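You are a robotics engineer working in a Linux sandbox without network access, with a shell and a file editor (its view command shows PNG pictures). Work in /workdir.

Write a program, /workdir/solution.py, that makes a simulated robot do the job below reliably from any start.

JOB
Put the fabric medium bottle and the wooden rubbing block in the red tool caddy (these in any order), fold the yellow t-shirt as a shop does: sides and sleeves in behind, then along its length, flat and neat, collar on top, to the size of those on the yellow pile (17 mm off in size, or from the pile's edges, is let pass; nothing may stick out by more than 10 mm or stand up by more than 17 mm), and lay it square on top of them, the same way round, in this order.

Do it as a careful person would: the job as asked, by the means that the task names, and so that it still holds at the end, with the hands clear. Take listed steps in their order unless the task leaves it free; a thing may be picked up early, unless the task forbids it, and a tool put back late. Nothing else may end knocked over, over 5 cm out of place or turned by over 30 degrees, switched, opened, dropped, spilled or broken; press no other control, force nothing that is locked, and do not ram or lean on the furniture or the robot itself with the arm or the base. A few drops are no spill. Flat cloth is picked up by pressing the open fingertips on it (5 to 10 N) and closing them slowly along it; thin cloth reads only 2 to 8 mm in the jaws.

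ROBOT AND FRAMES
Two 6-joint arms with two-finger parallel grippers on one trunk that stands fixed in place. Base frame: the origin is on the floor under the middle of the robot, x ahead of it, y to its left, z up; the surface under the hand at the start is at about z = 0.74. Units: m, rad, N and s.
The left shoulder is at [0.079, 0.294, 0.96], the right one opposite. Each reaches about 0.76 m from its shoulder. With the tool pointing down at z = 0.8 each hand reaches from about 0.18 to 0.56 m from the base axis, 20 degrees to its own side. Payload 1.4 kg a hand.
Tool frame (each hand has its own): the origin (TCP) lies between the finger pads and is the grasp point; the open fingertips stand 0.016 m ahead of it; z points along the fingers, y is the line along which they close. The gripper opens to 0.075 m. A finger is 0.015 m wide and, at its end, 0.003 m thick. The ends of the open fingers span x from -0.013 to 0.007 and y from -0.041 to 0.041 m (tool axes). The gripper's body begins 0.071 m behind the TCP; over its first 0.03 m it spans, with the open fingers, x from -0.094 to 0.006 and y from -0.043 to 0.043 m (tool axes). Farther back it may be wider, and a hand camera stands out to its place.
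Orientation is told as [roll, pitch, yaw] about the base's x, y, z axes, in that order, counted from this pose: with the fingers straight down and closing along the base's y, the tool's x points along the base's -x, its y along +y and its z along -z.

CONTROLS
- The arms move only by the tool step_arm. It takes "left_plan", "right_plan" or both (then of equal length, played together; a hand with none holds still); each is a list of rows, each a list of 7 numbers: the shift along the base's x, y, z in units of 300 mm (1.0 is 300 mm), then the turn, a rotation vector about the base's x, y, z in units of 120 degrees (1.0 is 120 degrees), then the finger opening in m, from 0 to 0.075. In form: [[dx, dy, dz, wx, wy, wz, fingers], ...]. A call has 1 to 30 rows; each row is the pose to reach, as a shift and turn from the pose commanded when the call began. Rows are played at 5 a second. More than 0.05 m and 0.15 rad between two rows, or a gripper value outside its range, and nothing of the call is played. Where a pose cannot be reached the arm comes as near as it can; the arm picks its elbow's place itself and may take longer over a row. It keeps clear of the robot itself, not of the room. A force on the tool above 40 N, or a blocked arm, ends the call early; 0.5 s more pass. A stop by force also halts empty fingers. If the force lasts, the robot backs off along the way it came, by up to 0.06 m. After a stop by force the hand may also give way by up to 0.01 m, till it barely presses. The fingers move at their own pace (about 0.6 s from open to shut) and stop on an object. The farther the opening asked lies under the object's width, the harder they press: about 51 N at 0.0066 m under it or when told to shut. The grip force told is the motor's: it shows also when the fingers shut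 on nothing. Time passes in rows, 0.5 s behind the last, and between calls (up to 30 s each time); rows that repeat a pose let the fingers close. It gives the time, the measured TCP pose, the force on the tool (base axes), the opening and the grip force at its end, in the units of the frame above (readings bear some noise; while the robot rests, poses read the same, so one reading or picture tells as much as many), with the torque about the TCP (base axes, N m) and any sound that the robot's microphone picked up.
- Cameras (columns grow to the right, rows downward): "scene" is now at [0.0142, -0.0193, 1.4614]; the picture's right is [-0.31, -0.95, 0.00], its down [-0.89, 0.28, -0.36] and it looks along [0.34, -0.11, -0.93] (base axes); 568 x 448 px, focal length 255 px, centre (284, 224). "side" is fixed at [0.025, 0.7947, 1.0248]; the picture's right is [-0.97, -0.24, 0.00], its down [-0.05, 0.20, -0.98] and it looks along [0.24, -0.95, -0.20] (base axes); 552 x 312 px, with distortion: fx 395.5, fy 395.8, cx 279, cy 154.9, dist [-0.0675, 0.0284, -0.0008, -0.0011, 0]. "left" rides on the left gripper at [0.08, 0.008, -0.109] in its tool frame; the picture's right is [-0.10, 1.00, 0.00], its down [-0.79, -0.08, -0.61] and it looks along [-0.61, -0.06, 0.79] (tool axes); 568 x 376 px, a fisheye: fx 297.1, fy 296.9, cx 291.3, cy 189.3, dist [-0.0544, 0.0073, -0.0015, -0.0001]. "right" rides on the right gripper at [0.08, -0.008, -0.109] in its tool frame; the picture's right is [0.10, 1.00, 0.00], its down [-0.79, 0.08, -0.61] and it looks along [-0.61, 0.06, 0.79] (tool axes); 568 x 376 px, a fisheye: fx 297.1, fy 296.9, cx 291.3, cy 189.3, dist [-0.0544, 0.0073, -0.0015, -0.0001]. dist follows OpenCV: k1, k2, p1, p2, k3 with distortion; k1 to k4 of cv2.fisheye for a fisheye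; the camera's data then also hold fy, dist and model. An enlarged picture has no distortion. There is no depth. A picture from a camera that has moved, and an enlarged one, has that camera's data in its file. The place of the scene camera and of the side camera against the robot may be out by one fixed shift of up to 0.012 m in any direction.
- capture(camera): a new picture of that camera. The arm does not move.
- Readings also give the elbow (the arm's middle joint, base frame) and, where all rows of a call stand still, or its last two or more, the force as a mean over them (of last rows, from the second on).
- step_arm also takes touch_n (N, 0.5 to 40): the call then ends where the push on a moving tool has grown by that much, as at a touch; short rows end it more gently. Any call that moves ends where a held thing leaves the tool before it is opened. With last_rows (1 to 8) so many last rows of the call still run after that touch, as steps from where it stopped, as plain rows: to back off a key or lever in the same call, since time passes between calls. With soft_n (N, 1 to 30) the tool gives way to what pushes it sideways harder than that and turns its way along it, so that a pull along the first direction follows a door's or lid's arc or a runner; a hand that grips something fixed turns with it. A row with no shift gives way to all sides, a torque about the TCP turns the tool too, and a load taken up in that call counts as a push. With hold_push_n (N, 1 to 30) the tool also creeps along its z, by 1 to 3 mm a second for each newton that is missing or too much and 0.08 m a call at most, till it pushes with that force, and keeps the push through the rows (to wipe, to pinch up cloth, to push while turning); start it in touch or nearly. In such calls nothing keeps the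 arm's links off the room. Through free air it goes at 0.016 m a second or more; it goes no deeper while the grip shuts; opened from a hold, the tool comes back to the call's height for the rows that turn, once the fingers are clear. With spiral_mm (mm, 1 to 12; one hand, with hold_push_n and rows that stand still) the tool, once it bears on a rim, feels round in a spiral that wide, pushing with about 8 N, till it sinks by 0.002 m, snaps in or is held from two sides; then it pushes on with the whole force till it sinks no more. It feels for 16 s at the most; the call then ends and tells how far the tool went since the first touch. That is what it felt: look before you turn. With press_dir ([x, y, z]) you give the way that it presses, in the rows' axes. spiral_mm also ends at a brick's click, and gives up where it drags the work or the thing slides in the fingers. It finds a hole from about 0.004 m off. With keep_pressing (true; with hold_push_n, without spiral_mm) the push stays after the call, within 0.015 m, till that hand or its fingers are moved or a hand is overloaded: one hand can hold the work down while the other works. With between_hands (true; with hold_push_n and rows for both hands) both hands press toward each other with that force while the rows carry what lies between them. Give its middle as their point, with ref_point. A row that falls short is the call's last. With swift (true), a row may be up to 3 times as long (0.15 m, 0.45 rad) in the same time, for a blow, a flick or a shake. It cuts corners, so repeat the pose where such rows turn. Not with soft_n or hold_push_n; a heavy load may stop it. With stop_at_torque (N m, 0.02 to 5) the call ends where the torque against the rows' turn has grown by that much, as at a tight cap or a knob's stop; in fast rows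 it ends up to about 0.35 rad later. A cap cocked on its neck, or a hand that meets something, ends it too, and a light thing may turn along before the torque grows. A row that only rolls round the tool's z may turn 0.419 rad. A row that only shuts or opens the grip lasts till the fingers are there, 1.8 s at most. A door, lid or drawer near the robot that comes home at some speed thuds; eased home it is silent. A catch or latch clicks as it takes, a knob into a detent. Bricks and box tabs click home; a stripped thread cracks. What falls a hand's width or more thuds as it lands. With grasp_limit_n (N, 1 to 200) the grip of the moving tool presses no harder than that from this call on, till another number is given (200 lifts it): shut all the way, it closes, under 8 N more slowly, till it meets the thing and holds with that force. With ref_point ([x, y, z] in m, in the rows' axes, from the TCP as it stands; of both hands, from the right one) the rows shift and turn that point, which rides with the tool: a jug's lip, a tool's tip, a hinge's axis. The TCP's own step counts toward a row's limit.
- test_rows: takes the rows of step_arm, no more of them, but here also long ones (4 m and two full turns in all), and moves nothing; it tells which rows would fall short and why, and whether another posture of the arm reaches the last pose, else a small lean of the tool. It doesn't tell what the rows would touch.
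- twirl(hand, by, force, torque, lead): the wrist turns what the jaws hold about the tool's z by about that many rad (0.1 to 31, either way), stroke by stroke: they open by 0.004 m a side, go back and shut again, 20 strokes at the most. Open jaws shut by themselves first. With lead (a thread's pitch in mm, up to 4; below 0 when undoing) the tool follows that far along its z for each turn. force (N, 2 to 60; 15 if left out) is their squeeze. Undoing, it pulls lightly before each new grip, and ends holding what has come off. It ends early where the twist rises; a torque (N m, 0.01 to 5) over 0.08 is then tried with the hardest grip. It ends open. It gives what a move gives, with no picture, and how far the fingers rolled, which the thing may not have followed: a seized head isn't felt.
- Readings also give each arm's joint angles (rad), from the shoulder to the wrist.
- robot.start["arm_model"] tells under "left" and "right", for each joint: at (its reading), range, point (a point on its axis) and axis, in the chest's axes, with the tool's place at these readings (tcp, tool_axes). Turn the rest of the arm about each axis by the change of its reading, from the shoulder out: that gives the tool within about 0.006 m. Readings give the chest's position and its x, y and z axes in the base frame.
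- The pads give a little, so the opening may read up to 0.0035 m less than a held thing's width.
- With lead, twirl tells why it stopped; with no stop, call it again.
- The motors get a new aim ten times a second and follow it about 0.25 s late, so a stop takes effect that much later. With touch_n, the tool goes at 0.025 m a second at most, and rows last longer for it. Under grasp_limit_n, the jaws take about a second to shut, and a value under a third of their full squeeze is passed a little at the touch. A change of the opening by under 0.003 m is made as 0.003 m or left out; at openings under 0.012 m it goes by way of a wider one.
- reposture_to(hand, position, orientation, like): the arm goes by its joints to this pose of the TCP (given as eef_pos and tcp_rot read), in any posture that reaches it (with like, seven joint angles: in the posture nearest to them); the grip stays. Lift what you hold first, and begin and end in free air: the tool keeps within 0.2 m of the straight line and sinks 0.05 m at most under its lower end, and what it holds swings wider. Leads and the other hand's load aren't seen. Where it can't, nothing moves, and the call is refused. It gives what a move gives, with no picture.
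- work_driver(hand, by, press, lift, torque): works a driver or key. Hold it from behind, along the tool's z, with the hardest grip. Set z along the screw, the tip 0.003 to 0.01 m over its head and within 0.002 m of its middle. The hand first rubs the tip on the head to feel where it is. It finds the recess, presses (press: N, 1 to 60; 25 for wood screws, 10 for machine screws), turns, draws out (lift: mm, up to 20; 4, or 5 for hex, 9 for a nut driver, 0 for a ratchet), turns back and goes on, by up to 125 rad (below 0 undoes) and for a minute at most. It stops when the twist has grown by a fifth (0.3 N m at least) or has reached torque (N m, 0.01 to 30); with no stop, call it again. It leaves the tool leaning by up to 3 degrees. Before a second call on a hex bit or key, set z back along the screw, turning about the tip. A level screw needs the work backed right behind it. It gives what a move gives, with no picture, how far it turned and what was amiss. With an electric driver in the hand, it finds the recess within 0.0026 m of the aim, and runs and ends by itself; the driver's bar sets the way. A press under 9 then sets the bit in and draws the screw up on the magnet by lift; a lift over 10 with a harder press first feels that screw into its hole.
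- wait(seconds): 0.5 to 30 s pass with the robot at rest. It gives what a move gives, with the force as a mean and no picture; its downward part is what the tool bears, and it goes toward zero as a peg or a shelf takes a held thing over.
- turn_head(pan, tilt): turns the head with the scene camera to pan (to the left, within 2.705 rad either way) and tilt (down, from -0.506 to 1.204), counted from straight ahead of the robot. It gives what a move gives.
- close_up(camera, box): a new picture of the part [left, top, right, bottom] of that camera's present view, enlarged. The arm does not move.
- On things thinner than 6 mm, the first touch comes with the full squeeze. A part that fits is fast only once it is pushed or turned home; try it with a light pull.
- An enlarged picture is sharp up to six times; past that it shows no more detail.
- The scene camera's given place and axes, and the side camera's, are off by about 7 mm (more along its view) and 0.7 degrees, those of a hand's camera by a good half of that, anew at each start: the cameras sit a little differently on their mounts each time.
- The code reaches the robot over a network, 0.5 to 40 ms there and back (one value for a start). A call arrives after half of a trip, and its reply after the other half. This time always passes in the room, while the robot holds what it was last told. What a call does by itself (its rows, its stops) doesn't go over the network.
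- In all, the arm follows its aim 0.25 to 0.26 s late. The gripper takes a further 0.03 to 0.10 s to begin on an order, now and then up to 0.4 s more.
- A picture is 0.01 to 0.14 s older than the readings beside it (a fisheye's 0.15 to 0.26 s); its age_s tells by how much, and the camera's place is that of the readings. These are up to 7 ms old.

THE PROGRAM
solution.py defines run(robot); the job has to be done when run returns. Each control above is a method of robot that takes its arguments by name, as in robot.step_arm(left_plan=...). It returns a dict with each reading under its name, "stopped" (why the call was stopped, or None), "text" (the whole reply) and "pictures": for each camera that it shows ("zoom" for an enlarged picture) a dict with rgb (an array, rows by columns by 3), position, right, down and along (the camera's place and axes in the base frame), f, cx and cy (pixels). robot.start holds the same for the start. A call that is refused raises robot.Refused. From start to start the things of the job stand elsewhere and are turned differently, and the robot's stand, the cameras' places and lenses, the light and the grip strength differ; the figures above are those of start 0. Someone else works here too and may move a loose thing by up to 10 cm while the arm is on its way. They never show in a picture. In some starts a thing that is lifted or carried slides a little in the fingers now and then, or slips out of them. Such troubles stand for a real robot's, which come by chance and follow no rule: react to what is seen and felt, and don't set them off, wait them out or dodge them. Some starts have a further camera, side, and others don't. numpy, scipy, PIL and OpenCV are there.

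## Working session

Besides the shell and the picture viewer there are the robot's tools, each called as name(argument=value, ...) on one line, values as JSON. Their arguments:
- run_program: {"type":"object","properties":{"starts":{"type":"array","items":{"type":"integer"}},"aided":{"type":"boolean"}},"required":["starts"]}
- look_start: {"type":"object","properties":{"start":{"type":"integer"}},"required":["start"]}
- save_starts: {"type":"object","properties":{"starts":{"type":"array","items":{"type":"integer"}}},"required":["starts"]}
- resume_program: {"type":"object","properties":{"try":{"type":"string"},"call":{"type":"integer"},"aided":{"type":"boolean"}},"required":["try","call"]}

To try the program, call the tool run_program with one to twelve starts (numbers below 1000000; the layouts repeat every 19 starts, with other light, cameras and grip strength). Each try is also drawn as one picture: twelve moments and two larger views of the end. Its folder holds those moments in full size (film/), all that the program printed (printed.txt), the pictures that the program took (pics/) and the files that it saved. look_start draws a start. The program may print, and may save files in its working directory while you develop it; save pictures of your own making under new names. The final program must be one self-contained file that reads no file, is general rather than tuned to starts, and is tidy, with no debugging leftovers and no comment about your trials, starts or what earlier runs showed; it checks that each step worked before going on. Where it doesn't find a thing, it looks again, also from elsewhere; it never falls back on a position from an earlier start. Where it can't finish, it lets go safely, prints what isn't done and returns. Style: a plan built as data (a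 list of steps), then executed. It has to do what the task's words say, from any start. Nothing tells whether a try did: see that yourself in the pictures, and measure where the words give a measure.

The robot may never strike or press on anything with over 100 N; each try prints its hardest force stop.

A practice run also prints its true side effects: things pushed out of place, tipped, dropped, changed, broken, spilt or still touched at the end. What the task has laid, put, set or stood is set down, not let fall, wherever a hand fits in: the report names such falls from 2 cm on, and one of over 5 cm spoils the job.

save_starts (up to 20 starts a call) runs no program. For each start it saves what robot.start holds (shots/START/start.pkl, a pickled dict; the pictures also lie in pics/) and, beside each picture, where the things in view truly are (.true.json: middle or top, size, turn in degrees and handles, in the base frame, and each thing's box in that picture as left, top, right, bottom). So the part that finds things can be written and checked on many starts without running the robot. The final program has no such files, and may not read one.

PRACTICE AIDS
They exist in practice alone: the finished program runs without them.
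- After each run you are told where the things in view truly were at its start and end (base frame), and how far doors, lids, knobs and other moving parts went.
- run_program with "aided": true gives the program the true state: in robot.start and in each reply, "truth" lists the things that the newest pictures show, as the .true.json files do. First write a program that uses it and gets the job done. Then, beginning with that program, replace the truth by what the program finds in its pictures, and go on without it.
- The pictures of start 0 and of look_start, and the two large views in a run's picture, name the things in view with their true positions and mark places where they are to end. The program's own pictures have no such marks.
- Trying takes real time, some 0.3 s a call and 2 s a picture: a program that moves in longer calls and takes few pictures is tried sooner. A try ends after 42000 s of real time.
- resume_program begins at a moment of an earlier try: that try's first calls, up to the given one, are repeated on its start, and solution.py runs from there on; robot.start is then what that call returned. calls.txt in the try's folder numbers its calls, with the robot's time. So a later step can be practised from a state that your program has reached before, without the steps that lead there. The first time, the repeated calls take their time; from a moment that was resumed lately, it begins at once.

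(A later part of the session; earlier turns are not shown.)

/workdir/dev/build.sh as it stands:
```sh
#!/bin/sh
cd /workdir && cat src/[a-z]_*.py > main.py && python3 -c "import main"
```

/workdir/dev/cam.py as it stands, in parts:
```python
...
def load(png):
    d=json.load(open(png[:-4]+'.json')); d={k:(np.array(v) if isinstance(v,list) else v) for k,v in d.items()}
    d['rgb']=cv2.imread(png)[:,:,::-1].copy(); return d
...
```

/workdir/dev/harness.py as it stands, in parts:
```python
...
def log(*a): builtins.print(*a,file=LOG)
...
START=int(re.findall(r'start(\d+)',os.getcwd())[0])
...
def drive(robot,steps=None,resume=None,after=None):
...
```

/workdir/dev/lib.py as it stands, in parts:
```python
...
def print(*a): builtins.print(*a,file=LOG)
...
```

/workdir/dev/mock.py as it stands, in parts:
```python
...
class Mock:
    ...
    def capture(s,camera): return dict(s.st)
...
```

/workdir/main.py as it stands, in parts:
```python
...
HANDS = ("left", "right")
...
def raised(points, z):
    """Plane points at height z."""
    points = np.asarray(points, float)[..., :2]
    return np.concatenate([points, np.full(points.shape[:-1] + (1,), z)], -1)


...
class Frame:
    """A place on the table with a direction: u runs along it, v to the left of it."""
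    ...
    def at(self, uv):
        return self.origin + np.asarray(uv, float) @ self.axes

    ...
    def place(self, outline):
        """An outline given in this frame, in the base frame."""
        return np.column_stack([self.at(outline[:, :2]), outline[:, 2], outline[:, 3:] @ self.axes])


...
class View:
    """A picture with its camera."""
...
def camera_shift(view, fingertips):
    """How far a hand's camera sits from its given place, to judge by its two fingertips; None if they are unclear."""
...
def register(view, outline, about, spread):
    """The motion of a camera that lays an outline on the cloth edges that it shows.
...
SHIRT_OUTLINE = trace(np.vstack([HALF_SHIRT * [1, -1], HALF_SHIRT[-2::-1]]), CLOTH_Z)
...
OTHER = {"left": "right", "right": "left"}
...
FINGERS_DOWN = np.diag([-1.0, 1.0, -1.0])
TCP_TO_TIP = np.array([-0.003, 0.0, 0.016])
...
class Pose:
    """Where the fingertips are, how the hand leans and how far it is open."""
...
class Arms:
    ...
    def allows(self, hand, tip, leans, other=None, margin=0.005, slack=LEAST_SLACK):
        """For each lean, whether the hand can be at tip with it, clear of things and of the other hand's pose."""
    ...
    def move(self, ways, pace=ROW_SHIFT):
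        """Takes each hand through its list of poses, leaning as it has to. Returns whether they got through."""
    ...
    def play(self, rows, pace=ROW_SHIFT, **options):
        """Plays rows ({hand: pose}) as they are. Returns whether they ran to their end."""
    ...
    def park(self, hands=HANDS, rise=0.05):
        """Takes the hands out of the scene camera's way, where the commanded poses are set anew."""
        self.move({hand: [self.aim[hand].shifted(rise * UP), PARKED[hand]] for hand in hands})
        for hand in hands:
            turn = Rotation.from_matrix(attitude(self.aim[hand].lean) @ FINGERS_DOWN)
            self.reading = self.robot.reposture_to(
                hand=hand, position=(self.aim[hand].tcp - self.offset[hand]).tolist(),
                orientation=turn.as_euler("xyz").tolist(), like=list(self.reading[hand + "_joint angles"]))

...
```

```bash
cd /workdir; python3 -c "
import pickle,numpy as np
s=pickle.load(open('shots/0/start.pkl','rb'))
import json
for h in ('left','right'):
    m=s['arm_model'][h]
    print(h,type(m))
    if isinstance(m,dict):
        for k,v in m.items():
            if isinstance(v,list) and isinstance(v[0],dict):
                for j in v: print('  ',j)
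            else: print('  ',k,v)
"; for f in dev/an2[0-5].py dev/an3[0-3].py; do echo "== $f"; head -c 500 $f; echo; done
```

```text
left <class 'dict'>
   at [0.29775, 0.25168, 0.0, 1.55596, 1.3254, 1.57603, 0.28728]
   range [[-2.58309, 3.01942], [-1.53589, 2.05949], [0.0, 0.0], [0.03491, 3.05433], [-1.53589, 1.53589], [0.03491, 3.10669], [-2.05949, 2.05949]]
   point [[0.06, 0.3, -0.0409], [0.0791, 0.2941, 0.0], [0.0791, 0.2941, 0.0], [0.142, 0.2748, 0.2557], [0.3831, 0.2008, 0.2565], [0.4215, 0.189, 0.1828], [0.3841, 0.2007, 0.1472]]
   axis [[0.0, 0.0, -1.0], [0.2934, 0.956, 0.0], [0.0, 0.0, 0.0], [0.2934, 0.956, 0.0], [0.2934, 0.956, 0.0], [0.9559, -0.2934, 0.0085], [-0.0097, -0.0025, 1.0]]
   slides [False, False, False, False, False, False, False]
   tcp [0.3413, 0.2015, 0.0158]
   tool_axes [[-0.9999, 0.0105, -0.0097], [0.0105, 0.9999, 0.0027], [0.0097, 0.0025, -1.0]]
right <class 'dict'>
   at [0.80477, 0.36914, 0.0, 1.40691, 1.35926, 1.57307, 0.79639]
   range [[-2.58309, 3.01942], [-1.53589, 2.05949], [0.0, 0.0], [0.03491, 3.05433], [-1.53589, 1.53589], [0.03491, 3.10669], [-2.05949, 2.05949]]
   point [[0.06, -0.3, -0.0409], [0.0738, -0.2856, 0.0], [0.0738, -0.2856, 0.0], [0.1399, -0.2169, 0.2462], [0.3147, -0.0353, 0.255], [0.3424, -0.0065, 0.1813], [0.3152, -0.0349, 0.1457]]
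   axis [[0.0, 0.0, 1.0], [-0.7206, 0.6933, 0.0], [0.0, 0.0, 0.0], [-0.7206, 0.6933, 0.0], [-0.7206, 0.6933, 0.0], [-0.6933, -0.7206, -0.0062], [0.0059, 0.0029, -1.0]]
   slides [False, False, False, False, False, False, False]
   tcp [0.272, -0.0348, 0.0145]
   tool_axes [[-0.9999, -0.0083, -0.0059], [-0.0083, 1.0, 0.0029], [0.0059, 0.0029, -1.0]]
== dev/an20.py
import sys,json,glob; sys.path.insert(0,'/workdir'); from main import *
for s in range(19):
    T={}
    for f in glob.glob(f'shots/{s}/pics/*.true.json'):
        d=json.load(open(f)); d=d if isinstance(d,list) else d.get('things',d)
        for t in d: T[t['name']]=t
    b=T.get('wooden rubbing block'); c=T.get('red tool caddy'); o=T.get('fabric medium bottle')
    if not(b and c and o): print(s,list(T)); continue
    B=Frame(np.array(b['centre'][:2]),b['yaw']+90); C=Frame(np.array(c['centre']
== dev/an21.py
import sys,pickle; sys.path[:0]=['/workdir/dev','/workdir']
from cam import load
from main import *
np.set_printoptions(precision=4,suppress=True)
ims=[]
sh=Frame(np.array([.193,-.24]),0.)
for n,tip in (('011',[ 0.2998,-0.1004,0.8849]),('023',[ 0.2522,-0.0141,0.8712]),('035',[ 0.3022,-0.0087,0.8383]),('066',[0.2994,-0.0012,0.8111])):
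    p=load(f'/workdir/runs/018_start17/pics/{n}_left.png'); v=View(p); im=np.ascontiguousarray(p['rgb']).copy()
    tip=np.array(tip)
    tot=np.zeros(6)
    for it
== dev/an22.py
"""evaluate hand registration on flat-shirt pictures"""
import sys,pickle,glob,time; sys.path[:0]=['/workdir/dev','/workdir']
from cam import load
import main as M, main_018 as O
from main import *
np.set_printoptions(precision=3,suppress=True,linewidth=200)
LAY=[(.193,-.14),(.243,-.19),(.293,-.29),(.193,-.19),(.343,-.14),(.193,-.19),(.243,-.14),(.293,-.19),(.293,-.24),(.343,-.19),(.243,-.19),(.243,-.24),(.193,-.24),(.343,-.14),(.293,-.29),(.243,-.24),(.293,-.14),(.193,-.24),(.193,-.09)]
def tip
== dev/an23.py
import sys,pickle; sys.path[:0]=['/workdir/dev','/workdir']
from cam import load
from main import *
import main as M
np.set_printoptions(precision=4,suppress=True)
def tip_of(p,hand):
    s=1 if hand=='left' else -1
    A=np.array([[-.10*s,1,0],[-.79,-.08*s,-.61],[-.61,-.06*s,.79]]); W=np.array([p['right'],p['down'],p['along']])
    u,_,vt=np.linalg.svd(W.T@A); R=u@vt
    return p['position']+R@(TCP_TO_TIP-np.array([.08,.008*s,-.109]))
ims=[]
for st,ns,z in ((4,('115_left','116_right','119_left'
== dev/an24.py
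import sys; sys.path[:0]=['/workdir/dev','/workdir']
from main import *
import pickle
class R: start=pickle.load(open('/workdir/shots/0/start.pkl','rb'))
a=Arms(R)
for x0,yc in ((.293,-.29),(.293,-.24),(.243,-.24),(.193,-.24),(.243,-.19),(.193,-.19),(.343,-.19)):
  for off in ((0,0,0),(.015,0.005,0),(-.01,-.005,0)):
    a.offset['left']=np.array(off)
    out=[]
    for u in (.02,.035):
      for yaw in (0,-12,-24,-36,-48):
        ps=[p for p in range(-30,44,2) if a.allows('left',np.array([x0+u,
== dev/an25.py
import sys,pickle; sys.path[:0]=['/workdir/dev','/workdir']
from cam import load
from main import *
np.set_printoptions(precision=4,suppress=True)
def tip_of(p,hand):
    s=1 if hand=='left' else -1
    A=np.array([[-.10*s,1,0],[-.79,-.08*s,-.61],[-.61,-.06*s,.79]]); W=np.array([p['right'],p['down'],p['along']])
    u,_,vt=np.linalg.svd(W.T@A); R=u@vt
    return p['position']+R@(TCP_TO_TIP-np.array([.08,.008*s,-.109]))
def ortho(p,v,fr,z):
    g=np.stack(np.meshgrid(np.arange(.15,-.15,-.0008),np
== dev/an30.py
import sys,glob,pickle; sys.path[:0]=['/workdir/dev','/workdir']
from cam import load
from main import *
np.set_printoptions(precision=1,suppress=True,linewidth=200)
ims=[]
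for s in (9,17,14,2,13,12):
    for f in sorted(glob.glob(f'runs/025_start{s}/pics/01[12]_*.png')):
        p=load(f); im=np.ascontiguousarray(p['rgb'][130:330,170:410]); ims.append(im)
cv2.imwrite('dev/t.png',np.vstack([np.hstack(ims[i:i+4]) for i in range(0,12,4)])[...,::-1])

== dev/an31.py
import sys,glob,pickle,os; sys.path[:0]=['/workdir/dev','/workdir']
from cam import load
from main import *
np.set_printoptions(precision=1,suppress=True,linewidth=200)
def fingertip_pixel(view, guess, reach=32):
    left, top = (guess - reach).astype(int)
    light = np.exp(view.light[top:top + 2 * reach, left:left + 2 * reach])
    dark = np.percentile(light, 6)
    labels, _ = ndimage.label(light < dark + 0.45 * (np.percentile(light[:reach//2], 25) - dark))
    rows, columns = np.nonzero(labe
== dev/an32.py
import sys,glob,pickle,os; sys.path[:0]=['/workdir/dev','/workdir']
from cam import load
import main as M
from main import *
np.set_printoptions(precision=3,suppress=True,linewidth=200)
R='runs/021_start10/'
d=pickle.load(open(R+'state6.pkl','rb')); job=Job.__new__(Job); job.__dict__.update(d)
job.look=lambda box: job.scene_view(load(R+'pics/211_zoom.png'))
strip,w,outline=measure_strip(job); print(strip,w,len(outline),job.arms.offset)
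ims=[]
for f,h,tip,lean in(('220_right','right',(.4288,-.140
== dev/an33.py
exec(open('dev/an32.py').read().split("ims=[]")[0])
ims=[]; print(job.pile)
for f,h,tip,lean in(('215_right','right',(.2578,-.3789,.8434),(72,33,4)),('214_left','left',(.2558,-.2601,.8411),(-98,37,0))):
    p=load(R+f'pics/{f}.png'); v=View(p); v.position=v.position+job.arms.offset[h]+attitude(lean)@{'left':[-.0011,-.0021,.001],'right':[.0027,.0029,.0008]}[h]; tip=np.array(tip)
    for o in (outline,job.pile.place(PILE_FROM[SIDES[h]]),np.vstack([outline,job.pile.place(PILE_FROM[SIDES[h]])])):
  
```

```bash
cd /workdir; cp solution.py dev/sol025.py; cat > solution.py <<'EOF'
import sys; sys.path.insert(0,'/workdir/dev')
from harness import *
from main import *
def after(k,job,spy):
    a=job.arms; rng=np.random.default_rng(START); rec=[]
    sh=job.shirt
    a.obstacles['things']=((0,sh.origin[1]+.17,0),(1,1,.85))
    def q(h): return np.array(a.reading[h+'_joint angles'])
    for h in HANDS:
        leans=[(0,0,0),(0,25,0),(-98,38,0),(-98,38,0),(-50,20,0),(-30,0,15)] if h=='left' else [(0,0,0),(0,25,0),(78,36,0),(78,36,0),(40,20,0),(20,10,-15)]
        n=0
        while n<18:
            lean=np.array(leans[(n//3)%6],float)+rng.uniform(-5,5,3)
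            tip=raised(sh.at((rng.uniform(.1,.32),rng.uniform(-.12,.12))),rng.uniform(.83,.88))
            if not a.allows(h,tip,lean,other=a.aim[OTHER[h]],slack=.04)[0]:
                if rng.random()<.002: n+=1
                continue
            p=Pose(tip,lean,.045); n+=1
            d=rng.choice([-1,1],3)*rng.uniform(.015,.03,3); dl=rng.choice([-1,1],3)*rng.uniform(4,8,3)
            for s in (1,-1):
                up=Pose(tip+s*d,lean+s*dl,.045)
                if not a.allows(h,up.tip,up.lean,slack=.01)[0]: continue
                try:
                    a.move({h:[up]}); q0=q(h); a.play([{h:p},{h:p}]); q1=q(h)
                except Exception as e: log(repr(e)); continue
                r=spy.capture(camera=h)
                rec.append(dict(hand=h,n=n,q0=q0,q1=q1,reading={k:v for k,v in a.reading.items() if k.startswith(h)},pic=r['pictures'][h]))
        a.park([h],rise=.05)
        pickle.dump(dict(rec=rec,model=spy.start['arm_model'],T=spy.T,shirt=(sh.origin,sh.angle)),open('rec.pkl','wb'))
def run(robot):
    try: drive(robot,steps=[0],after=after)
    except Exception as e: log(traceback.format_exc()); print(repr(e))
EOF
sh dev/build.sh
```

```text
(no output)
```

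run_program(starts=[0,6,10,16], aided=true)

```text
start 0: the program ran to its end; ended at 200 s after 295 calls; force stops 0; side effects: none; picture: runs/026_start0/film.png
truly, at the start (base frame, m): fabric medium bottle middle [0.211, 0.114, 0.79], turned -95.0 degrees; tool caddy top [0.348, 0.245, 0.744], turned -90.0 degrees; wooden rubbing block middle [0.313, 0.108, 0.757], turned -74.0 degrees; yellow t-shirt middle [0.424, -0.14, 0.742], its own corners (two of the hem, then the upper outer ends) [[0.193, 0.027, 0.742], [0.193, -0.306, 0.742], [0.539, -0.392, 0.743], [0.539, 0.112, 0.743]], the middle of its top edge [0.627, -0.14, 0.742], 100% lying open; red tool caddy middle [0.348, 0.245, 0.76], turned -90.0 degrees
truly, at the end (base frame, m): fabric medium bottle middle [0.211, 0.114, 0.79], turned -95.0 degrees; tool caddy top [0.348, 0.245, 0.744], turned -90.0 degrees; wooden rubbing block middle [0.313, 0.108, 0.757], turned -74.0 degrees; yellow t-shirt middle [0.424, -0.14, 0.742], its own corners (two of the hem, then the upper outer ends) [[0.193, 0.027, 0.742], [0.193, -0.306, 0.742], [0.539, -0.392, 0.743], [0.539, 0.112, 0.743]], the middle of its top edge [0.627, -0.14, 0.742], 100% lying open; red tool caddy middle [0.348, 0.245, 0.76], turned -90.0 degrees

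start 6: the program ran to its end; ended at 178 s after 271 calls; force stops 0; side effects: none; picture: runs/026_start6/film.png
truly, at the start (base frame, m): fabric medium bottle middle [0.325, 0.129, 0.79], turned -53.0 degrees; tool caddy top [0.398, 0.245, 0.744], turned -90.0 degrees; wooden rubbing block middle [0.465, 0.129, 0.757], turned -59.0 degrees; yellow t-shirt middle [0.474, -0.14, 0.742], its own corners (two of the hem, then the upper outer ends) [[0.243, 0.027, 0.742], [0.243, -0.306, 0.742], [0.589, -0.392, 0.743], [0.589, 0.113, 0.743]], the middle of its top edge [0.677, -0.14, 0.742], 100% lying open; red tool caddy middle [0.398, 0.245, 0.76], turned -90.0 degrees
truly, at the end (base frame, m): fabric medium bottle middle [0.325, 0.129, 0.79], turned -53.0 degrees; tool caddy top [0.398, 0.245, 0.744], turned -90.0 degrees; wooden rubbing block middle [0.465, 0.129, 0.757], turned -59.0 degrees; yellow t-shirt middle [0.474, -0.14, 0.742], its own corners (two of the hem, then the upper outer ends) [[0.243, 0.027, 0.742], [0.243, -0.306, 0.742], [0.589, -0.392, 0.743], [0.589, 0.113, 0.743]], the middle of its top edge [0.677, -0.14, 0.742], 100% lying open; red tool caddy middle [0.398, 0.245, 0.76], turned -90.0 degrees

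start 10: the program ran to its end; ended at 164 s after 235 calls; force stops 0; side effects: none; picture: runs/026_start10/film.png
truly, at the start (base frame, m): fabric medium bottle middle [0.328, 0.014, 0.79], turned -85.0 degrees; tool caddy top [0.398, 0.195, 0.744], turned -90.0 degrees; wooden rubbing block middle [0.43, 0.013, 0.757], turned -71.0 degrees; yellow t-shirt middle [0.474, -0.19, 0.742], its own corners (two of the hem, then the upper outer ends) [[0.243, -0.023, 0.742], [0.243, -0.356, 0.742], [0.589, -0.442, 0.743], [0.589, 0.062, 0.743]], the middle of its top edge [0.677, -0.19, 0.742], 100% lying open; red tool caddy middle [0.398, 0.195, 0.76], turned -90.0 degrees; folded yellow t-shirt middle [0.368, -0.542, 0.771], turned -95.0 degrees; folded yellow t-shirt middle [0.378, -0.544, 0.75], turned -98.0 degrees
truly, at the end (base frame, m): fabric medium bottle middle [0.328, 0.014, 0.79], turned -85.0 degrees; tool caddy top [0.398, 0.195, 0.744], turned -90.0 degrees; wooden rubbing block middle [0.43, 0.013, 0.757], turned -71.0 degrees; yellow t-shirt middle [0.474, -0.19, 0.742], its own corners (two of the hem, then the upper outer ends) [[0.243, -0.023, 0.742], [0.243, -0.356, 0.742], [0.589, -0.442, 0.743], [0.589, 0.062, 0.743]], the middle of its top edge [0.677, -0.19, 0.742], 100% lying open; red tool caddy middle [0.398, 0.195, 0.76], turned -90.0 degrees

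start 16: the program ran to its end; ended at 153 s after 227 calls; force stops 0; side effects: none; picture: runs/026_start16/film.png
truly, at the start (base frame, m): fabric medium bottle middle [0.33, 0.092, 0.79], turned -56.0 degrees; tool caddy top [0.448, 0.245, 0.744], turned -90.0 degrees; wooden rubbing block middle [0.419, 0.131, 0.757], turned -87.0 degrees; yellow t-shirt middle [0.524, -0.14, 0.742], its own corners (two of the hem, then the upper outer ends) [[0.293, 0.027, 0.742], [0.293, -0.306, 0.742], [0.639, -0.392, 0.743], [0.639, 0.113, 0.743]], the middle of its top edge [0.727, -0.14, 0.742], 100% lying open; red tool caddy middle [0.448, 0.245, 0.76], turned -90.0 degrees
truly, at the end (base frame, m): fabric medium bottle middle [0.33, 0.092, 0.79], turned -56.0 degrees; tool caddy top [0.448, 0.245, 0.744], turned -90.0 degrees; wooden rubbing block middle [0.419, 0.131, 0.757], turned -87.0 degrees; yellow t-shirt middle [0.524, -0.14, 0.742], its own corners (two of the hem, then the upper outer ends) [[0.293, 0.027, 0.742], [0.293, -0.306, 0.742], [0.639, -0.392, 0.743], [0.639, 0.113, 0.743]], the middle of its top edge [0.727, -0.14, 0.742], 100% lying open; red tool caddy middle [0.448, 0.245, 0.76], turned -90.0 degrees
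```

```bash
cd /workdir; cat > dev/an40.py <<'EOF'
import sys,pickle; sys.path[:0]=['/workdir/dev','/workdir']
from main import *
from multiprocessing import Pool
np.set_printoptions(precision=1,suppress=True,linewidth=200)
XY={0:(.193,-.14),6:(.243,-.14),10:(.243,-.19),16:(.293,-.14)}
def fk(m,q):
    T=np.eye(4); ax=[]; pt=[]
    for j in (0,1,3,4,5,6):
        a=np.array(m['axis'][j]); p=np.array(m['point'][j])+[0,0,.96]
        ax.append(T[:3,:3]@a); pt.append(T[:3,:3]@p+T[:3,3])
        R=Rotation.from_rotvec(a/np.linalg.norm(a)*(q[j]-m['at'][j])).as_matrix(); G=np.eye(4); G[:3,:3]=R; G[:3,3]=p-R@p; T=T@G
    return np.array(ax),np.array(pt),T[:3,:3]@(np.array(m['tcp'])+[0,0,.96])+T[:3,3]
def one(a):
    r,s,mount=a; h=r['hand']; rd=r['reading']
    R=Rotation.from_euler('xyz',rd[h+'_tcp_rot']).as_matrix()@FINGERS_DOWN; tip=np.array(rd[h+'_eef_pos'])+R@TCP_TO_TIP
    v=View(r['pic']); w=rd[h+'_width']
    if mount is None:
        sh=camera_shift(v,np.array(rd[h+'_eef_pos'])+np.array([(.007,k*(w/2+.0015),.016) for k in(1,-1)])@R.T)
        return None if sh is None else R.T@sh
    v.position=v.position+R@mount
    mo,n=register(v,Frame(np.array(XY[s]),0.).place(SHIRT_OUTLINE),tip,[.012,.012,.01,.05,.05,.05])
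    return dict(h=h,s=s,n=r['n'],q0=r['q0'],q=r['q1'],tip=tip,R=R,mo=mo,matched=n,F=rd[h+'_wrist_force'])
if __name__=='__main__':
    out=[]
    with Pool(6) as P:
        for s in XY:
            d=pickle.load(open(f'runs/026_start{s}/rec.pkl','rb'))
            for h in HANDS:
                rs=[r for r in d['rec'] if r['hand']==h]
                ms=np.array([m for m in P.map(one,[(r,s,None) for r in rs]) if m is not None])
                mount=np.median(ms,0); print(s,h,len(rs),len(ms),'mount',mount*1000,'mad',np.median(abs(ms-mount),0)*1000)
                for o in P.map(one,[(r,s,mount) for r in rs]):
                    ax,pt,tcp=fk(d['model'][h],o['q']); o['J']=np.hstack([np.cross(ax,o['tip']-pt),ax]).T; o['ax']=ax;o['pt']=pt; out.append(o)
    pickle.dump(out,open('dev/cal.pkl','wb'))
EOF
time python3 dev/an40.py; cat > dev/an41.py <<'EOF'
import pickle,numpy as np,sys
np.set_printoptions(precision=1,suppress=True,linewidth=200,formatter={'float':lambda x:'%5.1f'%x})
out=pickle.load(open('dev/cal.pkl','rb'))
for o in out:
    if o['s']!=int(sys.argv[1]): continue
    dq=np.degrees(np.linalg.solve(o['J'],o['mo'])); mv=np.degrees(o['q']-o['q0'])[[0,1,3,4,5,6]]
    print(o['h'][0],'%2d'%o['n'],'%4d'%o['matched'],o['mo'][:3]*1000,'dq',dq,'mv',mv.round().astype(int),'q',np.degrees(o['q'][[0,1,3,4,5,6]]).round().astype(int))
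EOF
python3 dev/an41.py 0
```

```text
0 left 33 31 mount [ 1.5 -1.2 -4.1] mad [0.3 0.3 0.2]
0 right 35 28 mount [ 2.3 -1.2 -2. ] mad [0.3 0.1 0.2]
6 left 27 24 mount [-2.7 -1.2  5.6] mad [0.3 0.2 0.3]
6 right 35 31 mount [-2.7 -0.8  5.3] mad [0.2 0.1 0.4]
10 left 19 17 mount [-0.3 -2.2  1.3] mad [0.3 0.2 0.4]
10 right 34 26 mount [3.5 2.9 0.6] mad [0.2 0.2 0.2]
16 left 17 14 mount [ 0.6 -2.6  8.2] mad [0.2 0.2 0.2]
16 right 34 26 mount [-5.7  5.   4.9] mad [0.2 0.1 0.2]
l  1  866 [  3.6  -1.8  -0.0] dq [  0.7   0.1  -0.6  -0.2   2.3   0.3] mv [  5  13 -15  11   0  -1] q [52 42 70 65 85 54]
l  1  726 [  2.7   3.5  -0.9] dq [  0.5   0.4  -0.8   1.0   2.4  -0.3] mv [ -6 -14  19 -10  -1   0] q [52 43 69 67 86 52]
l  2  784 [  1.6  -0.3   0.9] dq [  0.4   0.7  -1.7   1.1   1.0  -1.1] mv [ 6 -3 11 -6  8 10] q [44 51 63 62 89 44]
l  2  850 [  4.9   1.8  -0.4] dq [  0.5   0.5  -1.2   0.6   2.8   0.7] mv [ -7  -2   0   0  -7 -10] q [44 50 65 61 91 45]
l  3  870 [  7.0  -4.1   1.2] dq [  0.6   0.6  -1.6  -0.2   2.4   0.6] mv [  1   3 -10  15  -1  -5] q [47 47 61 68 92 53]
l  4  796 [ -5.7  -3.9   3.1] dq [  1.9  -0.3  -0.1   0.3   2.2  -0.0] mv [ 5 -8  7  0 11  8] q [ 58  29  94  43 106  60]
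l  4  810 [  0.6   1.5   3.6] dq [  1.2  -0.1  -0.5   1.0   3.2   1.0] mv [-6  4 -1 -7 -8 -9] q [ 58  28  94  43 107  61]
l  5  778 [  2.0  -1.6   4.0] dq [  0.9   0.4  -1.3   1.0   2.4   0.6] mv [ -3   0  -7   0  -7 -10] q [ 48  41  80  47 109  46]
l  5  774 [  0.7  -0.8   1.7] dq [  0.5   0.8  -1.7   1.5   1.1  -0.6] mv [ 3 -3 12 -3  9  7] q [ 48  41  79  47 108  45]
l  6  800 [  3.4  -6.7   4.6] dq [  1.1   0.1  -0.4  -1.1   2.4   0.4] mv [  0   9 -25  17  -1  -4] q [ 45  46  69  44 113  47]
l  7  726 [  6.3  -1.0  -0.5] dq [  0.5   1.0  -2.1   1.6   2.4  -0.8] mv [ -3  15 -18  16  -5 -10] q [ 45  21 110  24  62 -47]
l  7  662 [  3.8   4.1  -3.0] dq [  0.2   1.3  -2.3   3.3   2.0  -1.5] mv [  1 -17  24 -17   0   8] q [ 45  21 109  26  61 -49]
l  8  732 [  7.0   0.3  -2.2] dq [  0.1   1.4  -2.6   2.1   1.5  -2.2] mv [ 5  4 -5  5  3 10] q [ 43  37  87  31  60 -44]
l  8  714 [  5.4  -0.8  -3.6] dq [  0.6   1.8  -3.2   2.5   2.7  -0.1] mv [-4 -5  7 -4 -1 -8] q [ 43  38  86  34  62 -42]
l  9  686 [ 13.0   2.0   0.2] dq [ -0.8   2.5  -5.6   5.7   1.2  -2.6] mv [  2  -3   4   3   4 -10] q [ 48  35  94  27  57 -46]
l  9  708 [  9.5  -0.8  -1.6] dq [  0.3   1.9  -4.0   3.7   2.6  -2.5] mv [-3  3 -6  0 -5  7] q [ 48  34  94  27  58 -47]
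l 10  920 [  8.8  -1.9  -2.4] dq [  0.9   0.7  -1.0  -0.9   3.5   0.8] mv [ -8   3 -10  13 -11 -12] q [ 37  29  93  39  59 -59]
l 10  896 [ -0.4  -0.6  -4.1] dq [  0.9   1.4  -2.1   2.3   1.9  -1.3] mv [  7  -9  18 -18   7  13] q [ 37  30  93  41  58 -61]
l 11  732 [  6.3  -2.9  -5.3] dq [  0.7   2.8  -5.0   3.9   2.8  -1.5] mv [-1 -9 14 -5 -5  9] q [ 47  46  75  34  58 -41]
l 11  776 [  8.1  -5.3  -2.9] dq [  0.5   2.4  -4.5   2.5   2.3  -0.4] mv [  1  10 -14   7   4  -8] q [ 47  45  75  33  57 -40]
l 12  888 [  1.4  -3.4  -3.6] dq [  1.1   0.6  -0.8   0.1   2.6   0.1] mv [ -2   4  -6   7  -1 -14] q [ 33  39  81  35  55 -56]
l 12  906 [  2.6   0.2  -5.8] dq [  0.8   1.0  -1.2   0.9   2.6  -1.3] mv [ 2 -3  3 -3 -1 11] q [ 33  39  81  37  56 -57]
l 13 1018 [  1.4   1.6   1.6] dq [  0.8   0.5  -1.4   1.6   2.7   0.2] mv [ -3   1   2 -10  -6  -5] q [54 38 84 40 92  5]
l 13 1006 [  3.0  -3.6   0.1] dq [  0.6   1.0  -1.7   0.7   1.4  -0.6] mv [ 3 -3  1  7  8  4] q [54 39 83 38 92  4]
l 14  666 [ -2.4   2.1  -1.2] dq [  0.8   0.7  -1.4   2.1   2.0   0.2] mv [ -2  -4  13 -11   3  -6] q [60 41 81 36 91 11]
l 14  646 [  6.2  -3.6   2.3] dq [  0.5   0.7  -1.6   0.3   2.3  -0.8] mv [  2   3 -12  12  -1   8] q [60 40 82 34 92 10]
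l 15 1008 [  3.6  -1.2   2.4] dq [  0.9   0.7  -1.5   1.0   2.7  -0.3] mv [-6  5 -3  4 -4  3] q [57 28 92 41 98 10]
l 15 1020 [ -0.3  -2.6   1.5] dq [  1.0   0.8  -1.5   1.2   1.8   0.1] mv [ 7 -5  3 -1  5 -1] q [57 29 91 43 96 11]
l 16 1090 [  4.0  -4.1   2.0] dq [  1.0   1.0  -2.1   1.0   2.7   0.7] mv [-2 -4  3  3 -7 -6] q [ 56  43  72  66 102  29]
l 16 1072 [  1.8  -1.9   2.5] dq [  0.7   0.7  -1.7   1.2   1.5  -0.5] mv [ 2  1  1 -5  6  7] q [ 56  42  73  67 100  28]
l 17 1118 [  3.8  -4.0   2.6] dq [  0.6   1.0  -2.3   1.0   1.8   0.4] mv [ 1  1  3  3  2 -5] q [ 55  48  63  70 104  21]
l 17 1158 [  1.0  -2.2   0.2] dq [  1.0   1.2  -1.7   1.1   2.2  -0.0] mv [-2  0 -5  0 -2  2] q [ 54  49  62  72 105  20]
l 18 1166 [  5.5  -8.2   1.4] dq [  0.9   0.8  -2.0  -0.2   1.9  -0.1] mv [ -3   6 -16  17   2   5] q [ 54  49  67  67 100  27]
r  1  896 [  4.4 -12.4   3.2] dq [ -1.1   3.7  -6.8   6.7   0.8  -3.1] mv [-3 -7  9  0 -8 -6] q [38 51 62 69 94 37]
r  1  872 [  3.8 -13.4   4.1] dq [ -1.3   3.4  -6.4   6.7   0.4  -3.4] mv [ 2  3 -4 -3  6  6] q [38 50 62 69 93 36]
r  2  908 [  2.1  -9.4   3.6] dq [ -1.0   4.1  -6.5   6.9   0.4  -3.0] mv [  3 -15  18 -11  -3  -3] q [23 32 86 64 89 22]
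r  2  928 [  4.9  -6.4   3.0] dq [ -0.8   3.6  -5.8   5.4   0.1  -3.3] mv [ -3  12 -13   7   2   0] q [23 32 86 62 89 21]
r  3  958 [  4.4  -1.8   2.9] dq [ -0.3   4.3  -7.1   5.7  -0.4  -2.8] mv [  5  11 -13   8   5   8] q [ 9 39 72 73 92 10]
r  4  892 [  0.3  -8.6  -3.2] dq [ -0.6   2.7  -3.8   4.6   0.6  -2.7] mv [-8  7 -5 -1 -5  1] q [ 22  19 103  35  98  15]
r  4  928 [ -1.1  -6.1  -4.2] dq [ -0.6   2.9  -3.8   4.7  -0.3  -2.8] mv [ 7 -7  6  0  5  0] q [ 22  19 103  36  97  16]
r  5  900 [  2.2  -5.4  -4.4] dq [ -1.1   3.2  -2.8   2.6  -0.8  -3.7] mv [12 -1 -7 11 11 11] q [ 21  -4 130  29  94  19]
r  5  872 [ -1.7 -10.0  -4.6] dq [ -1.2   3.3  -3.2   4.4   0.2  -2.6] mv [-10  -5  12 -14  -7 -12] q [ 21  -4 130  30  96  20]
r  6  870 [ -2.1  -9.3  -7.7] dq [ -0.6   2.9  -4.2   5.1  -0.2  -3.6] mv [ 8 -4 11 -4 12 11] q [ 35  40  76  42 103  33]
r  6  854 [  1.0 -15.2  -6.5] dq [ -1.1   2.6  -3.7   4.9   0.6  -3.0] mv [ -8  -2  -1  -1 -10 -10] q [ 35  40  76  41 105  34]
r  7  812 [ -0.5  -2.9  -5.1] dq [  0.3   2.4  -3.6   4.3   1.5  -0.2] mv [ 2 -7 10 -5 -3 -4] q [ 18  32  96  38  56 -58]
r  7  802 [ -0.9   0.8  -2.6] dq [  0.8   1.4  -2.5   3.0   1.6  -0.1] mv [-2  7 -8  4  1  1] q [ 19  32  96  37  55 -59]
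r  8  872 [  6.0  -4.8  -7.3] dq [ -0.8   3.2  -3.4   3.5   0.3  -2.4] mv [ 1 -3 -7  8 10  2] q [ 32  12 121  21  69 -40]
r  8  820 [  1.5  -9.7  -7.5] dq [ -0.7   2.7  -3.2   4.9   1.1  -2.1] mv [  0   0   8 -10  -8   0] q [ 32  12 120  22  70 -39]
r  9  700 [  4.0   5.6  -4.7] dq [  0.9   3.7  -4.1   3.4  -0.2  -0.8] mv [ -1  -6   1   9   4 -10] q [ -4  16 113  41  50 -80]
r  9  718 [  3.3   2.9  -4.6] dq [  0.6   3.7  -4.2   3.9   0.2  -1.4] mv [ 0  7 -2 -4 -4  5] q [ -3  15 113  42  52 -81]
r 10  644 [  0.3  -4.4  -2.8] dq [  0.4   0.9  -2.2   3.1   2.5  -0.4] mv [  1  13 -21  19   0  -3] q [ 18  34  92  26  61 -49]
r 10  708 [ -8.9  -3.8  -6.3] dq [  0.8   1.1  -2.3   5.1   2.5  -0.5] mv [ -2 -17  28 -20   0   4] q [ 18  34  92  28  61 -50]
r 11  818 [ -0.8   0.0  -3.4] dq [  0.6   1.6  -2.5   3.0   1.4  -0.1] mv [ 4  8 -8  0  3  9] q [ 11  25 103  34  54 -59]
r 11  820 [  0.2  -0.1  -5.9] dq [  0.4   3.0  -4.0   4.5   1.0  -0.7] mv [-3 -9 12 -2 -2 -7] q [ 12  26 102  35  55 -57]
r 12  542 [  4.4   2.8  -3.3] dq [  0.5   3.3  -3.7   3.3  -0.1  -0.9] mv [ 5  3 -2  4  1 -2] q [ -3  11 126  29  53 -75]
r 12  556 [  2.3   1.6  -4.8] dq [  0.4   3.6  -3.9   3.9   0.0  -1.3] mv [-6 -5  3 -3 -2  0] q [ -4  12 126  30  54 -75]
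r 13  752 [ -5.7  -4.1  -1.6] dq [  0.5   2.2  -3.8   5.5   1.8  -0.8] mv [ 0 -3 12 -7 -6  0] q [ 15  32  88  43  82 -22]
r 13  794 [ -3.0  -1.1  -0.8] dq [  0.6   2.2  -3.9   4.9   1.4  -1.0] mv [ 0  1 -9  7  6  0] q [ 15  31  88  42  81 -23]
r 14  872 [ -8.0  -4.8  -4.5] dq [  0.5   2.5  -4.0   6.0   1.4  -1.2] mv [  6 -10  23 -17   4   1] q [ 24  35  81  44  86 -14]
r 14  838 [ -0.5  -4.5  -1.7] dq [  0.5   1.8  -3.0   3.6   2.1  -1.2] mv [ -6   7 -18  16  -3   1] q [ 24  34  82  42  87 -15]
r 15  848 [ -7.3  -2.3  -1.0] dq [  0.8   1.9  -3.9   5.9   1.9  -1.2] mv [ 0 -4 12 -8 -6  8] q [ 13  39  83  39  80 -21]
r 15  768 [ -2.6  -1.5  -0.0] dq [  0.5   1.8  -3.7   4.7   1.4  -0.4] mv [  0   4 -13  11   4  -9] q [ 13  39  83  38  79 -20]
r 16  814 [  0.2  -5.3  -1.0] dq [ -0.1   3.5  -5.6   5.9   0.8  -2.2] mv [ 3  5 -3 -2  7  8] q [ 30  42  76  50 107   5]
r 16  832 [  0.9  -4.9  -1.8] dq [  0.1   3.5  -5.4   5.4   1.4  -1.6] mv [-2 -7  6  1 -5 -5] q [ 30  42  76  50 109   7]
r 17 1000 [  1.1  -6.0   2.7] dq [ -0.9   3.0  -4.3   4.8  -0.4  -3.4] mv [-1  1  3 -7  6  3] q [ 24  17 107  51 104   7]
r 17 1040 [  4.0  -7.9   2.0] dq [ -1.1   3.2  -4.3   4.4   0.2  -2.9] mv [ 1 -3 -1  6 -7 -3] q [ 24  17 107  50 105   8]
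r 18  928 [  5.8 -13.9   2.2] dq [ -1.8   2.5  -4.0   4.9   0.1  -4.3] mv [ 2 -9  8 -2 -1  8] q [ 40  29  98  47 109  19]
r 18  920 [  4.7 -10.9   2.0] dq [ -1.3   2.2  -3.6   4.3   0.2  -3.3] mv [-4  9 -7  1  0 -8] q [ 40  28  98  46 108  20]
real	1m37.241s
user	3m1.784s
sys	0m5.218s
```

```bash
cd /workdir; cat > dev/an42.py <<'EOF'
import pickle,numpy as np,sys
np.set_printoptions(precision=1,suppress=True,linewidth=220,formatter={'float':lambda x:'%5.1f'%x})
out=pickle.load(open('dev/cal.pkl','rb'))
def skew(v): return np.array([[0,-v[2],v[1]],[v[2],0,-v[0]],[-v[1],v[0],0]])
def blocks(o):
    J=o['J']; mv=np.degrees(o['q']-o['q0'])[[0,1,3,4,5,6]]
    # gravity torque proxies
    pts=np.array([(o['pt'][1]+o['pt'][2])/2,(o['pt'][2]+o['pt'][3])/2,o['pt'][4],o['tip']-o['R']@[.02,0,.12]]); m=np.array([1.2,1.,.5,.8]); first=[0,0,1,2,3,3]
    tau=np.array([sum(np.cross(pts[k]-o['pt'][j],[0,0,-9.8*m[k]])@o['ax'][j] for k in range(first[j],4)) for j in range(6)]); o['tau']=tau
    Z=np.zeros((3,3))
    return dict(base=np.eye(6)[:,:3],baser=np.eye(6)[:,3:],joint=J,tool=np.block([[o['R'],Z],[Z,o['R']]]),toolr=np.vstack([Z,o['R']]),toolt=np.vstack([o['R'],Z]),play=J*np.clip(mv/1.5,-1,1),grav=J*tau)
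W=np.array([1/.0015]*3+[1/.008]*3)
for names in (['base','baser'],['joint'],['tool'],['joint','play'],['tool','play'],['joint','tool','play'],['joint','play','grav'],['joint','tool','play','grav'],['joint','tool','base','play','grav']):
    res=[]
    for s in (0,6,10,16):
        for h in ('left','right'):
            os=[o for o in out if o['s']==s and o['h']==h and o['matched']>450]
            A=np.array([np.hstack([blocks(o)[n] for n in names]) for o in os]); b=np.array([o['mo'] for o in os])
            w=np.ones(len(os))
            for it in range(4):
                Aw=(A*W[:,None]*w[:,None,None]).reshape(-1,A.shape[2]); x=np.linalg.solve(Aw.T@Aw+np.eye(A.shape[2])/.05**2,Aw.T@(b*W*w[:,None]).ravel())
                r=b-A@x; w=1/np.sqrt(1+((r*W)**2).mean(1)/2)
            res.append(r)
            if '-v' in sys.argv and names==eval(sys.argv[2]): print(s,h,len(os),*[np.degrees(x[i:i+6]) for i in range(0,len(x),6)])
    r=np.vstack(res); print(names,'rms',np.sqrt((r**2).mean(0))*[1000,1000,1000,57,57,57],'mad',np.median(abs(r),0)*1.48*[1000,1000,1000,57,57,57])
EOF
python3 dev/an42.py -v "['joint','play']"
```

```text
['base', 'baser'] rms [  3.6   3.7   3.0   0.9   0.8   0.7] mad [  3.4   3.3   2.8   0.9   0.8   0.7]
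['joint'] rms [  3.8   3.6   2.2   0.7   0.8   0.6] mad [  3.6   3.3   1.9   0.6   0.7   0.6]
['tool'] rms [  4.8   3.9   2.9   1.6   1.6   0.8] mad [  4.6   3.6   2.8   1.6   1.4   0.7]
0 left 33 [  0.7   0.8  -1.5   0.8   2.2  -0.2] [ -0.0  -0.1  -0.0  -0.5  -0.5  -0.5]
0 right 35 [ -0.1   2.5  -3.8   4.7   0.8  -1.9] [ -0.0  -0.2  -0.1  -0.4  -0.3  -0.2]
6 left 27 [  1.2   0.6  -1.6   0.2   3.3  -1.4] [ -0.0  -0.1   0.0  -0.4  -0.4  -0.3]
6 right 35 [ -0.4   2.4  -3.6   3.7  -0.3  -2.4] [  0.0  -0.1   0.1  -0.7  -0.5  -0.3]
10 left 19 [ -1.0   2.5  -3.7   4.1  -0.3   0.0] [ -0.1  -0.0   0.1  -0.2  -0.4  -0.2]
10 right 34 [  0.6   3.2  -4.9   5.3   2.4   0.9] [ -0.0  -0.1   0.1  -0.4  -0.4  -0.4]
16 left 17 [ -0.8   2.7  -4.5   4.2  -0.4  -1.8] [ -0.0  -0.0  -0.0  -0.9  -0.5  -0.6]
16 right 34 [ -0.9   3.5  -4.9   5.7   0.3   0.8] [  0.0  -0.2  -0.1  -0.9  -0.5  -0.6]
['joint', 'play'] rms [  3.1   3.1   2.0   0.5   0.5   0.4] mad [  2.8   2.6   1.7   0.5   0.4   0.4]
['tool', 'play'] rms [  4.3   3.4   2.8   1.6   1.4   0.6] mad [  4.0   2.9   2.5   1.5   1.0   0.6]
['joint', 'tool', 'play'] rms [  2.6   2.4   2.1   0.4   0.4   0.4] mad [  2.4   2.2   1.8   0.4   0.3   0.4]
['joint', 'play', 'grav'] rms [  2.5   2.9   1.4   0.5   0.5   0.4] mad [  2.1   2.3   1.2   0.5   0.4   0.4]
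['joint', 'tool', 'play', 'grav'] rms [  2.3   2.3   1.6   0.4   0.5   0.4] mad [  2.0   2.3   1.4   0.4   0.4   0.4]
['joint', 'tool', 'base', 'play', 'grav'] rms [  2.2   1.4   1.2   0.4   0.5   0.4] mad [  2.1   1.4   1.2   0.4   0.4   0.4]
```

```bash
cd /workdir; cat > dev/an43.py <<'EOF'
import pickle,numpy as np,sys
np.set_printoptions(precision=1,suppress=True,linewidth=200,formatter={'float':lambda x:'%5.1f'%x})
out=pickle.load(open('dev/cal.pkl','rb'))
for s in (10,16,6):
  for h in ('left','right'):
    os=[o for o in out if o['s']==s and o['h']==h]
    print(s,h)
    for n in sorted({o['n'] for o in os}):
        oo=[o for o in os if o['n']==n]; o=oo[0]
        print('  %2d'%n,[x['matched'] for x in oo],(o['tip']*1000).round(),np.mean([x['mo'] for x in oo],0)*[1000,1000,1000,57,57,57],'az',int(np.degrees(o['q'][0])))
EOF
python3 dev/an43.py | head -75; grep "^offsets" runs/021_start10/log.txt | cut -c1-150
```

```text
10 left
   3 [792, 930] [341.0 -74.0 835.0] [  6.8   6.8   0.9   2.3   1.6   1.3] az 48
   4 [754, 780] [384.0 -78.0 857.0] [  3.7   8.8  -4.9   1.8   1.9   0.9] az 55
   5 [794, 812] [399.0 -70.0 874.0] [  2.8   8.6  -4.9   1.8   2.1   0.9] az 51
   6 [828, 830] [445.0 -82.0 856.0] [  3.4   8.4  -6.1   1.6   2.4   0.9] az 47
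   7 [808] [473.0 -77.0 843.0] [  1.7   3.7  -6.8   1.4   2.2  -0.1] az 35
   8 [714, 764] [340.0 -145.0 865.0] [  6.8   5.7  -7.6   3.1   2.2   0.5] az 51
   9 [832] [413.0 -137.0 864.0] [ 10.8   2.8  -7.2   1.7   1.6   1.1] az 43
  11 [602] [407.0 -76.0 842.0] [  7.1   8.6  -9.5   2.6   2.4   1.3] az 39
  12 [734, 666] [388.0 -83.0 846.0] [  5.4   8.4  -7.4   2.3   2.6   0.6] az 44
  13 [998, 1040] [372.0 -101.0 869.0] [  3.6   8.6  -6.0   2.1   2.1   0.8] az 52
  14 [1038] [344.0 -122.0 842.0] [  6.1   7.9  -4.4   1.7   1.8   0.5] az 57
  15 [1070] [416.0 -96.0 837.0] [  4.5   7.5  -5.6   1.3   2.0   1.2] az 48
10 right
   1 [922, 942] [388.0 -264.0 879.0] [  3.0  -3.1   4.7  -2.4   3.4  -0.1] az 7
   2 [838, 914] [390.0 -234.0 868.0] [  2.4  -3.8   3.2  -2.5   3.5  -0.1] az 8
   3 [926, 918] [434.0 -152.0 854.0] [  3.5  -6.5   2.1  -3.2   3.0  -0.1] az 18
   4 [832, 786] [448.0 -260.0 860.0] [ -0.4  -3.0  -4.8  -2.1   3.8  -1.3] az 6
   5 [734] [569.0 -288.0 887.0] [  0.8   3.6  -3.2  -1.1   2.2  -0.1] az 1
   6 [882, 886] [377.0 -120.0 868.0] [  2.8 -10.9  -1.0  -3.7   2.3  -0.4] az 32
   7 [812, 812] [524.0 -122.0 845.0] [ -3.7  -1.9  -4.1  -3.9   2.9  -1.6] az 13
   8 [836, 816] [470.0 -154.0 847.0] [  0.8  -0.1  -6.6  -2.8   4.0  -1.0] az 8
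   9 [740, 776] [529.0 -215.0 868.0] [ -1.5   2.0  -6.3  -2.3   4.2  -1.1] az 0
  10 [722, 762] [543.0 -181.0 860.0] [ -5.9  -1.1  -3.8  -3.3   3.4  -1.8] az 7
  11 [752, 718] [348.0 -250.0 885.0] [  0.9   1.8  -4.4  -1.6   4.6  -0.2] az -6
  12 [834, 830] [464.0 -171.0 870.0] [  0.9  -1.0  -7.8  -2.7   4.1  -0.7] az 7
  13 [900, 912] [535.0 -163.0 880.0] [ -4.7  -2.6  -3.0  -3.4   3.3  -1.3] az 13
  14 [1024, 1036] [409.0 -212.0 862.0] [ -1.1  -4.9  -4.2  -2.5   3.8  -0.7] az 13
  15 [910, 920] [507.0 -176.0 879.0] [ -3.2  -2.4  -1.9  -3.4   3.1  -1.3] az 14
  16 [1018, 1108] [406.0 -218.0 867.0] [  2.7  -6.0   3.7  -3.1   2.8  -0.3] az 21
  17 [862, 984] [436.0 -246.0 859.0] [  3.0  -2.9   2.2  -2.6   2.9  -0.2] az 16
  18 [960] [436.0 -166.0 837.0] [  7.2  -4.8   3.6  -3.1   1.9   0.2] az 27
16 left
   4 [896, 846] [427.0 -46.0 864.0] [  4.7   7.2  -2.5   2.0   2.3  -0.9] az 46
   5 [818, 1032] [409.0 -95.0 848.0] [  4.3   7.4  -3.3   2.3   2.1  -1.0] az 52
   6 [858] [453.0 -61.0 871.0] [  9.8   4.7  -1.7   0.9   1.0   0.2] az 46
   8 [640, 620] [383.0 -53.0 872.0] [  4.6   0.9  -3.6   1.9   1.3  -1.1] az 40
   9 [800] [475.0 -45.0 842.0] [  5.9   7.3  -4.4   1.7   0.8  -0.8] az 33
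  10 [656, 712] [394.0 -143.0 871.0] [  6.5   2.2  -4.9   2.3   1.0  -1.1] az 45
  11 [532] [388.0 -70.0 859.0] [  5.2   3.4  -7.0   2.1   0.4   0.3] az 39
  12 [704] [406.0 -32.0 839.0] [  2.7   5.5  -4.0   2.0   1.7  -0.8] az 37
  13 [1086, 1124] [397.0 -62.0 845.0] [  5.1   6.2  -2.8   1.8   1.8  -1.2] az 44
  14 [1030] [418.0 -78.0 880.0] [  9.3   2.6  -2.6   1.4   0.2  -0.4] az 45
  15 [1146, 1090] [396.0 -49.0 868.0] [  5.3   6.3  -2.4   2.1   1.7  -0.7] az 44
16 right
   1 [760, 702] [417.0 -196.0 871.0] [  2.2  -4.1   2.7  -1.4   4.1  -1.7] az 14
   2 [788, 788] [445.0 -137.0 840.0] [  2.9  -7.2   1.2  -1.6   4.3  -1.7] az 20
   3 [890] [494.0 -214.0 852.0] [  6.4  -3.0  -0.6  -0.1   3.1  -2.3] az 9
   4 [866, 884] [494.0 -165.0 866.0] [  0.5  -7.7  -4.7  -0.9   4.5  -1.6] az 19
   5 [888, 900] [401.0 -87.0 851.0] [  2.1 -12.8  -3.7  -2.0   3.8  -1.4] az 35
   6 [876, 902] [411.0 -146.0 852.0] [  1.4  -9.2  -6.3  -1.2   4.1  -1.3] az 27
   7 [784] [490.0 -94.0 855.0] [  4.7  -1.4  -4.6  -1.4   2.9  -2.6] az 17
   8 [682, 620] [392.0 -32.0 871.0] [  1.2 -10.1  -8.9  -3.2   4.6  -1.8] az 29
   9 [626, 688] [400.0 -83.0 859.0] [  1.8  -6.3  -4.6  -2.5   4.7  -1.6] az 21
  10 [830, 816] [450.0 -83.0 860.0] [  2.1  -4.8  -6.7  -2.2   4.7  -1.6] az 20
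  11 [768, 706] [436.0 -166.0 865.0] [  0.3  -3.0  -4.6  -1.1   4.8  -1.3] az 11
  12 [758, 660] [391.0 -36.0 839.0] [  1.8 -11.4  -8.5  -3.4   4.7  -1.5] az 31
  13 [1000, 1020] [426.0 -177.0 860.0] [  0.2  -7.1  -3.2  -1.1   4.3  -1.8] az 17
  14 [824, 818] [455.0 -32.0 850.0] [  0.9 -11.5  -8.1  -2.6   3.9  -1.9] az 33
  15 [850, 834] [508.0 -111.0 853.0] [ -3.8  -6.2  -5.5  -2.3   4.0  -2.0] az 21
  16 [1066, 1026] [446.0 -210.0 865.0] [  1.9  -6.7  -0.9  -1.3   3.8  -1.9] az 20
  17 [888, 890] [394.0 -130.0 847.0] [  1.7 -12.2  -0.9  -2.0   3.7  -1.7] az 31
  18 [1106, 1080] [397.0 -229.0 888.0] [ -0.2  -6.5  -3.2  -0.8   3.8  -1.7] az 19
6 left
   1 [932, 886] [344.0 -53.0 833.0] [  4.0  -2.1   1.2   1.9  -3.0  -2.4] az 47
   2 [988, 1062] [334.0 -41.0 844.0] [  3.9  -3.8   2.1   1.7  -2.9  -2.5] az 49
   3 [676, 880] [372.0 -20.0 845.0] [  6.2  -1.3   1.4   2.2  -2.8  -2.0] az 41
   4 [804] [420.0 -30.0 835.0] [  6.7  -5.3   4.6   1.7  -3.1  -1.6] az 45
   5 [840, 832] [337.0 -74.0 852.0] [  1.5  -3.1   4.9   2.4  -2.9  -1.8] az 60
   6 [860, 840] [397.0 -62.0 840.0] [  3.1  -2.9   4.0   2.2  -2.9  -1.5] az 48
   7 [820] [400.0 -122.0 865.0] [  8.4  -5.5  -1.5   1.9  -4.0  -0.9] az 43
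   8 [684, 774] [354.0 -57.0 869.0] [  7.7  -3.7  -0.7   1.4  -3.3  -1.0] az 41
   9 [834] [403.0 -111.0 839.0] [  9.8  -6.8  -0.7   1.5  -4.0  -0.4] az 44
  10 [782] [382.0 -102.0 849.0] [ 10.0  -2.9  -1.9   2.1  -3.7  -0.1] az 44
  11 [672] [377.0 -42.0 858.0] [  5.9  -0.1  -3.1   2.3  -2.5  -1.4] az 36
offsets {'left': array([0.008 , 0.0017, 0.0011]), 'right': array([-0.008 , -0.0017, -0.0061])}
offsets {'left': array([ 0.0004, -0.0034,  0.0024]), 'right': array([-0.008 , -0.0017, -0.0061])}
offsets {'left': array([ 0.0025, -0.0072,  0.0054]), 'right': array([-0.008 , -0.0017, -0.0061])}
offsets {'left': array([ 0.0114,  0.0071, -0.0034]), 'right': array([-0.008 , -0.0017, -0.0061])}
offsets {'left': array([ 0.0114,  0.0071, -0.0034]), 'right': array([-0.0079, -0.001 , -0.0046])}
offsets {'left': array([ 0.0114,  0.0071, -0.0034]), 'right': array([-0.0079, -0.001 , -0.0046])}
offsets {'left': array([ 0.0114,  0.0071, -0.0034]), 'right': array([-0.0017,  0.0163,  0.0028])}
offsets {'left': array([ 0.0062,  0.0147, -0.0076]), 'right': array([-0.0036,  0.0246, -0.0045])}
```

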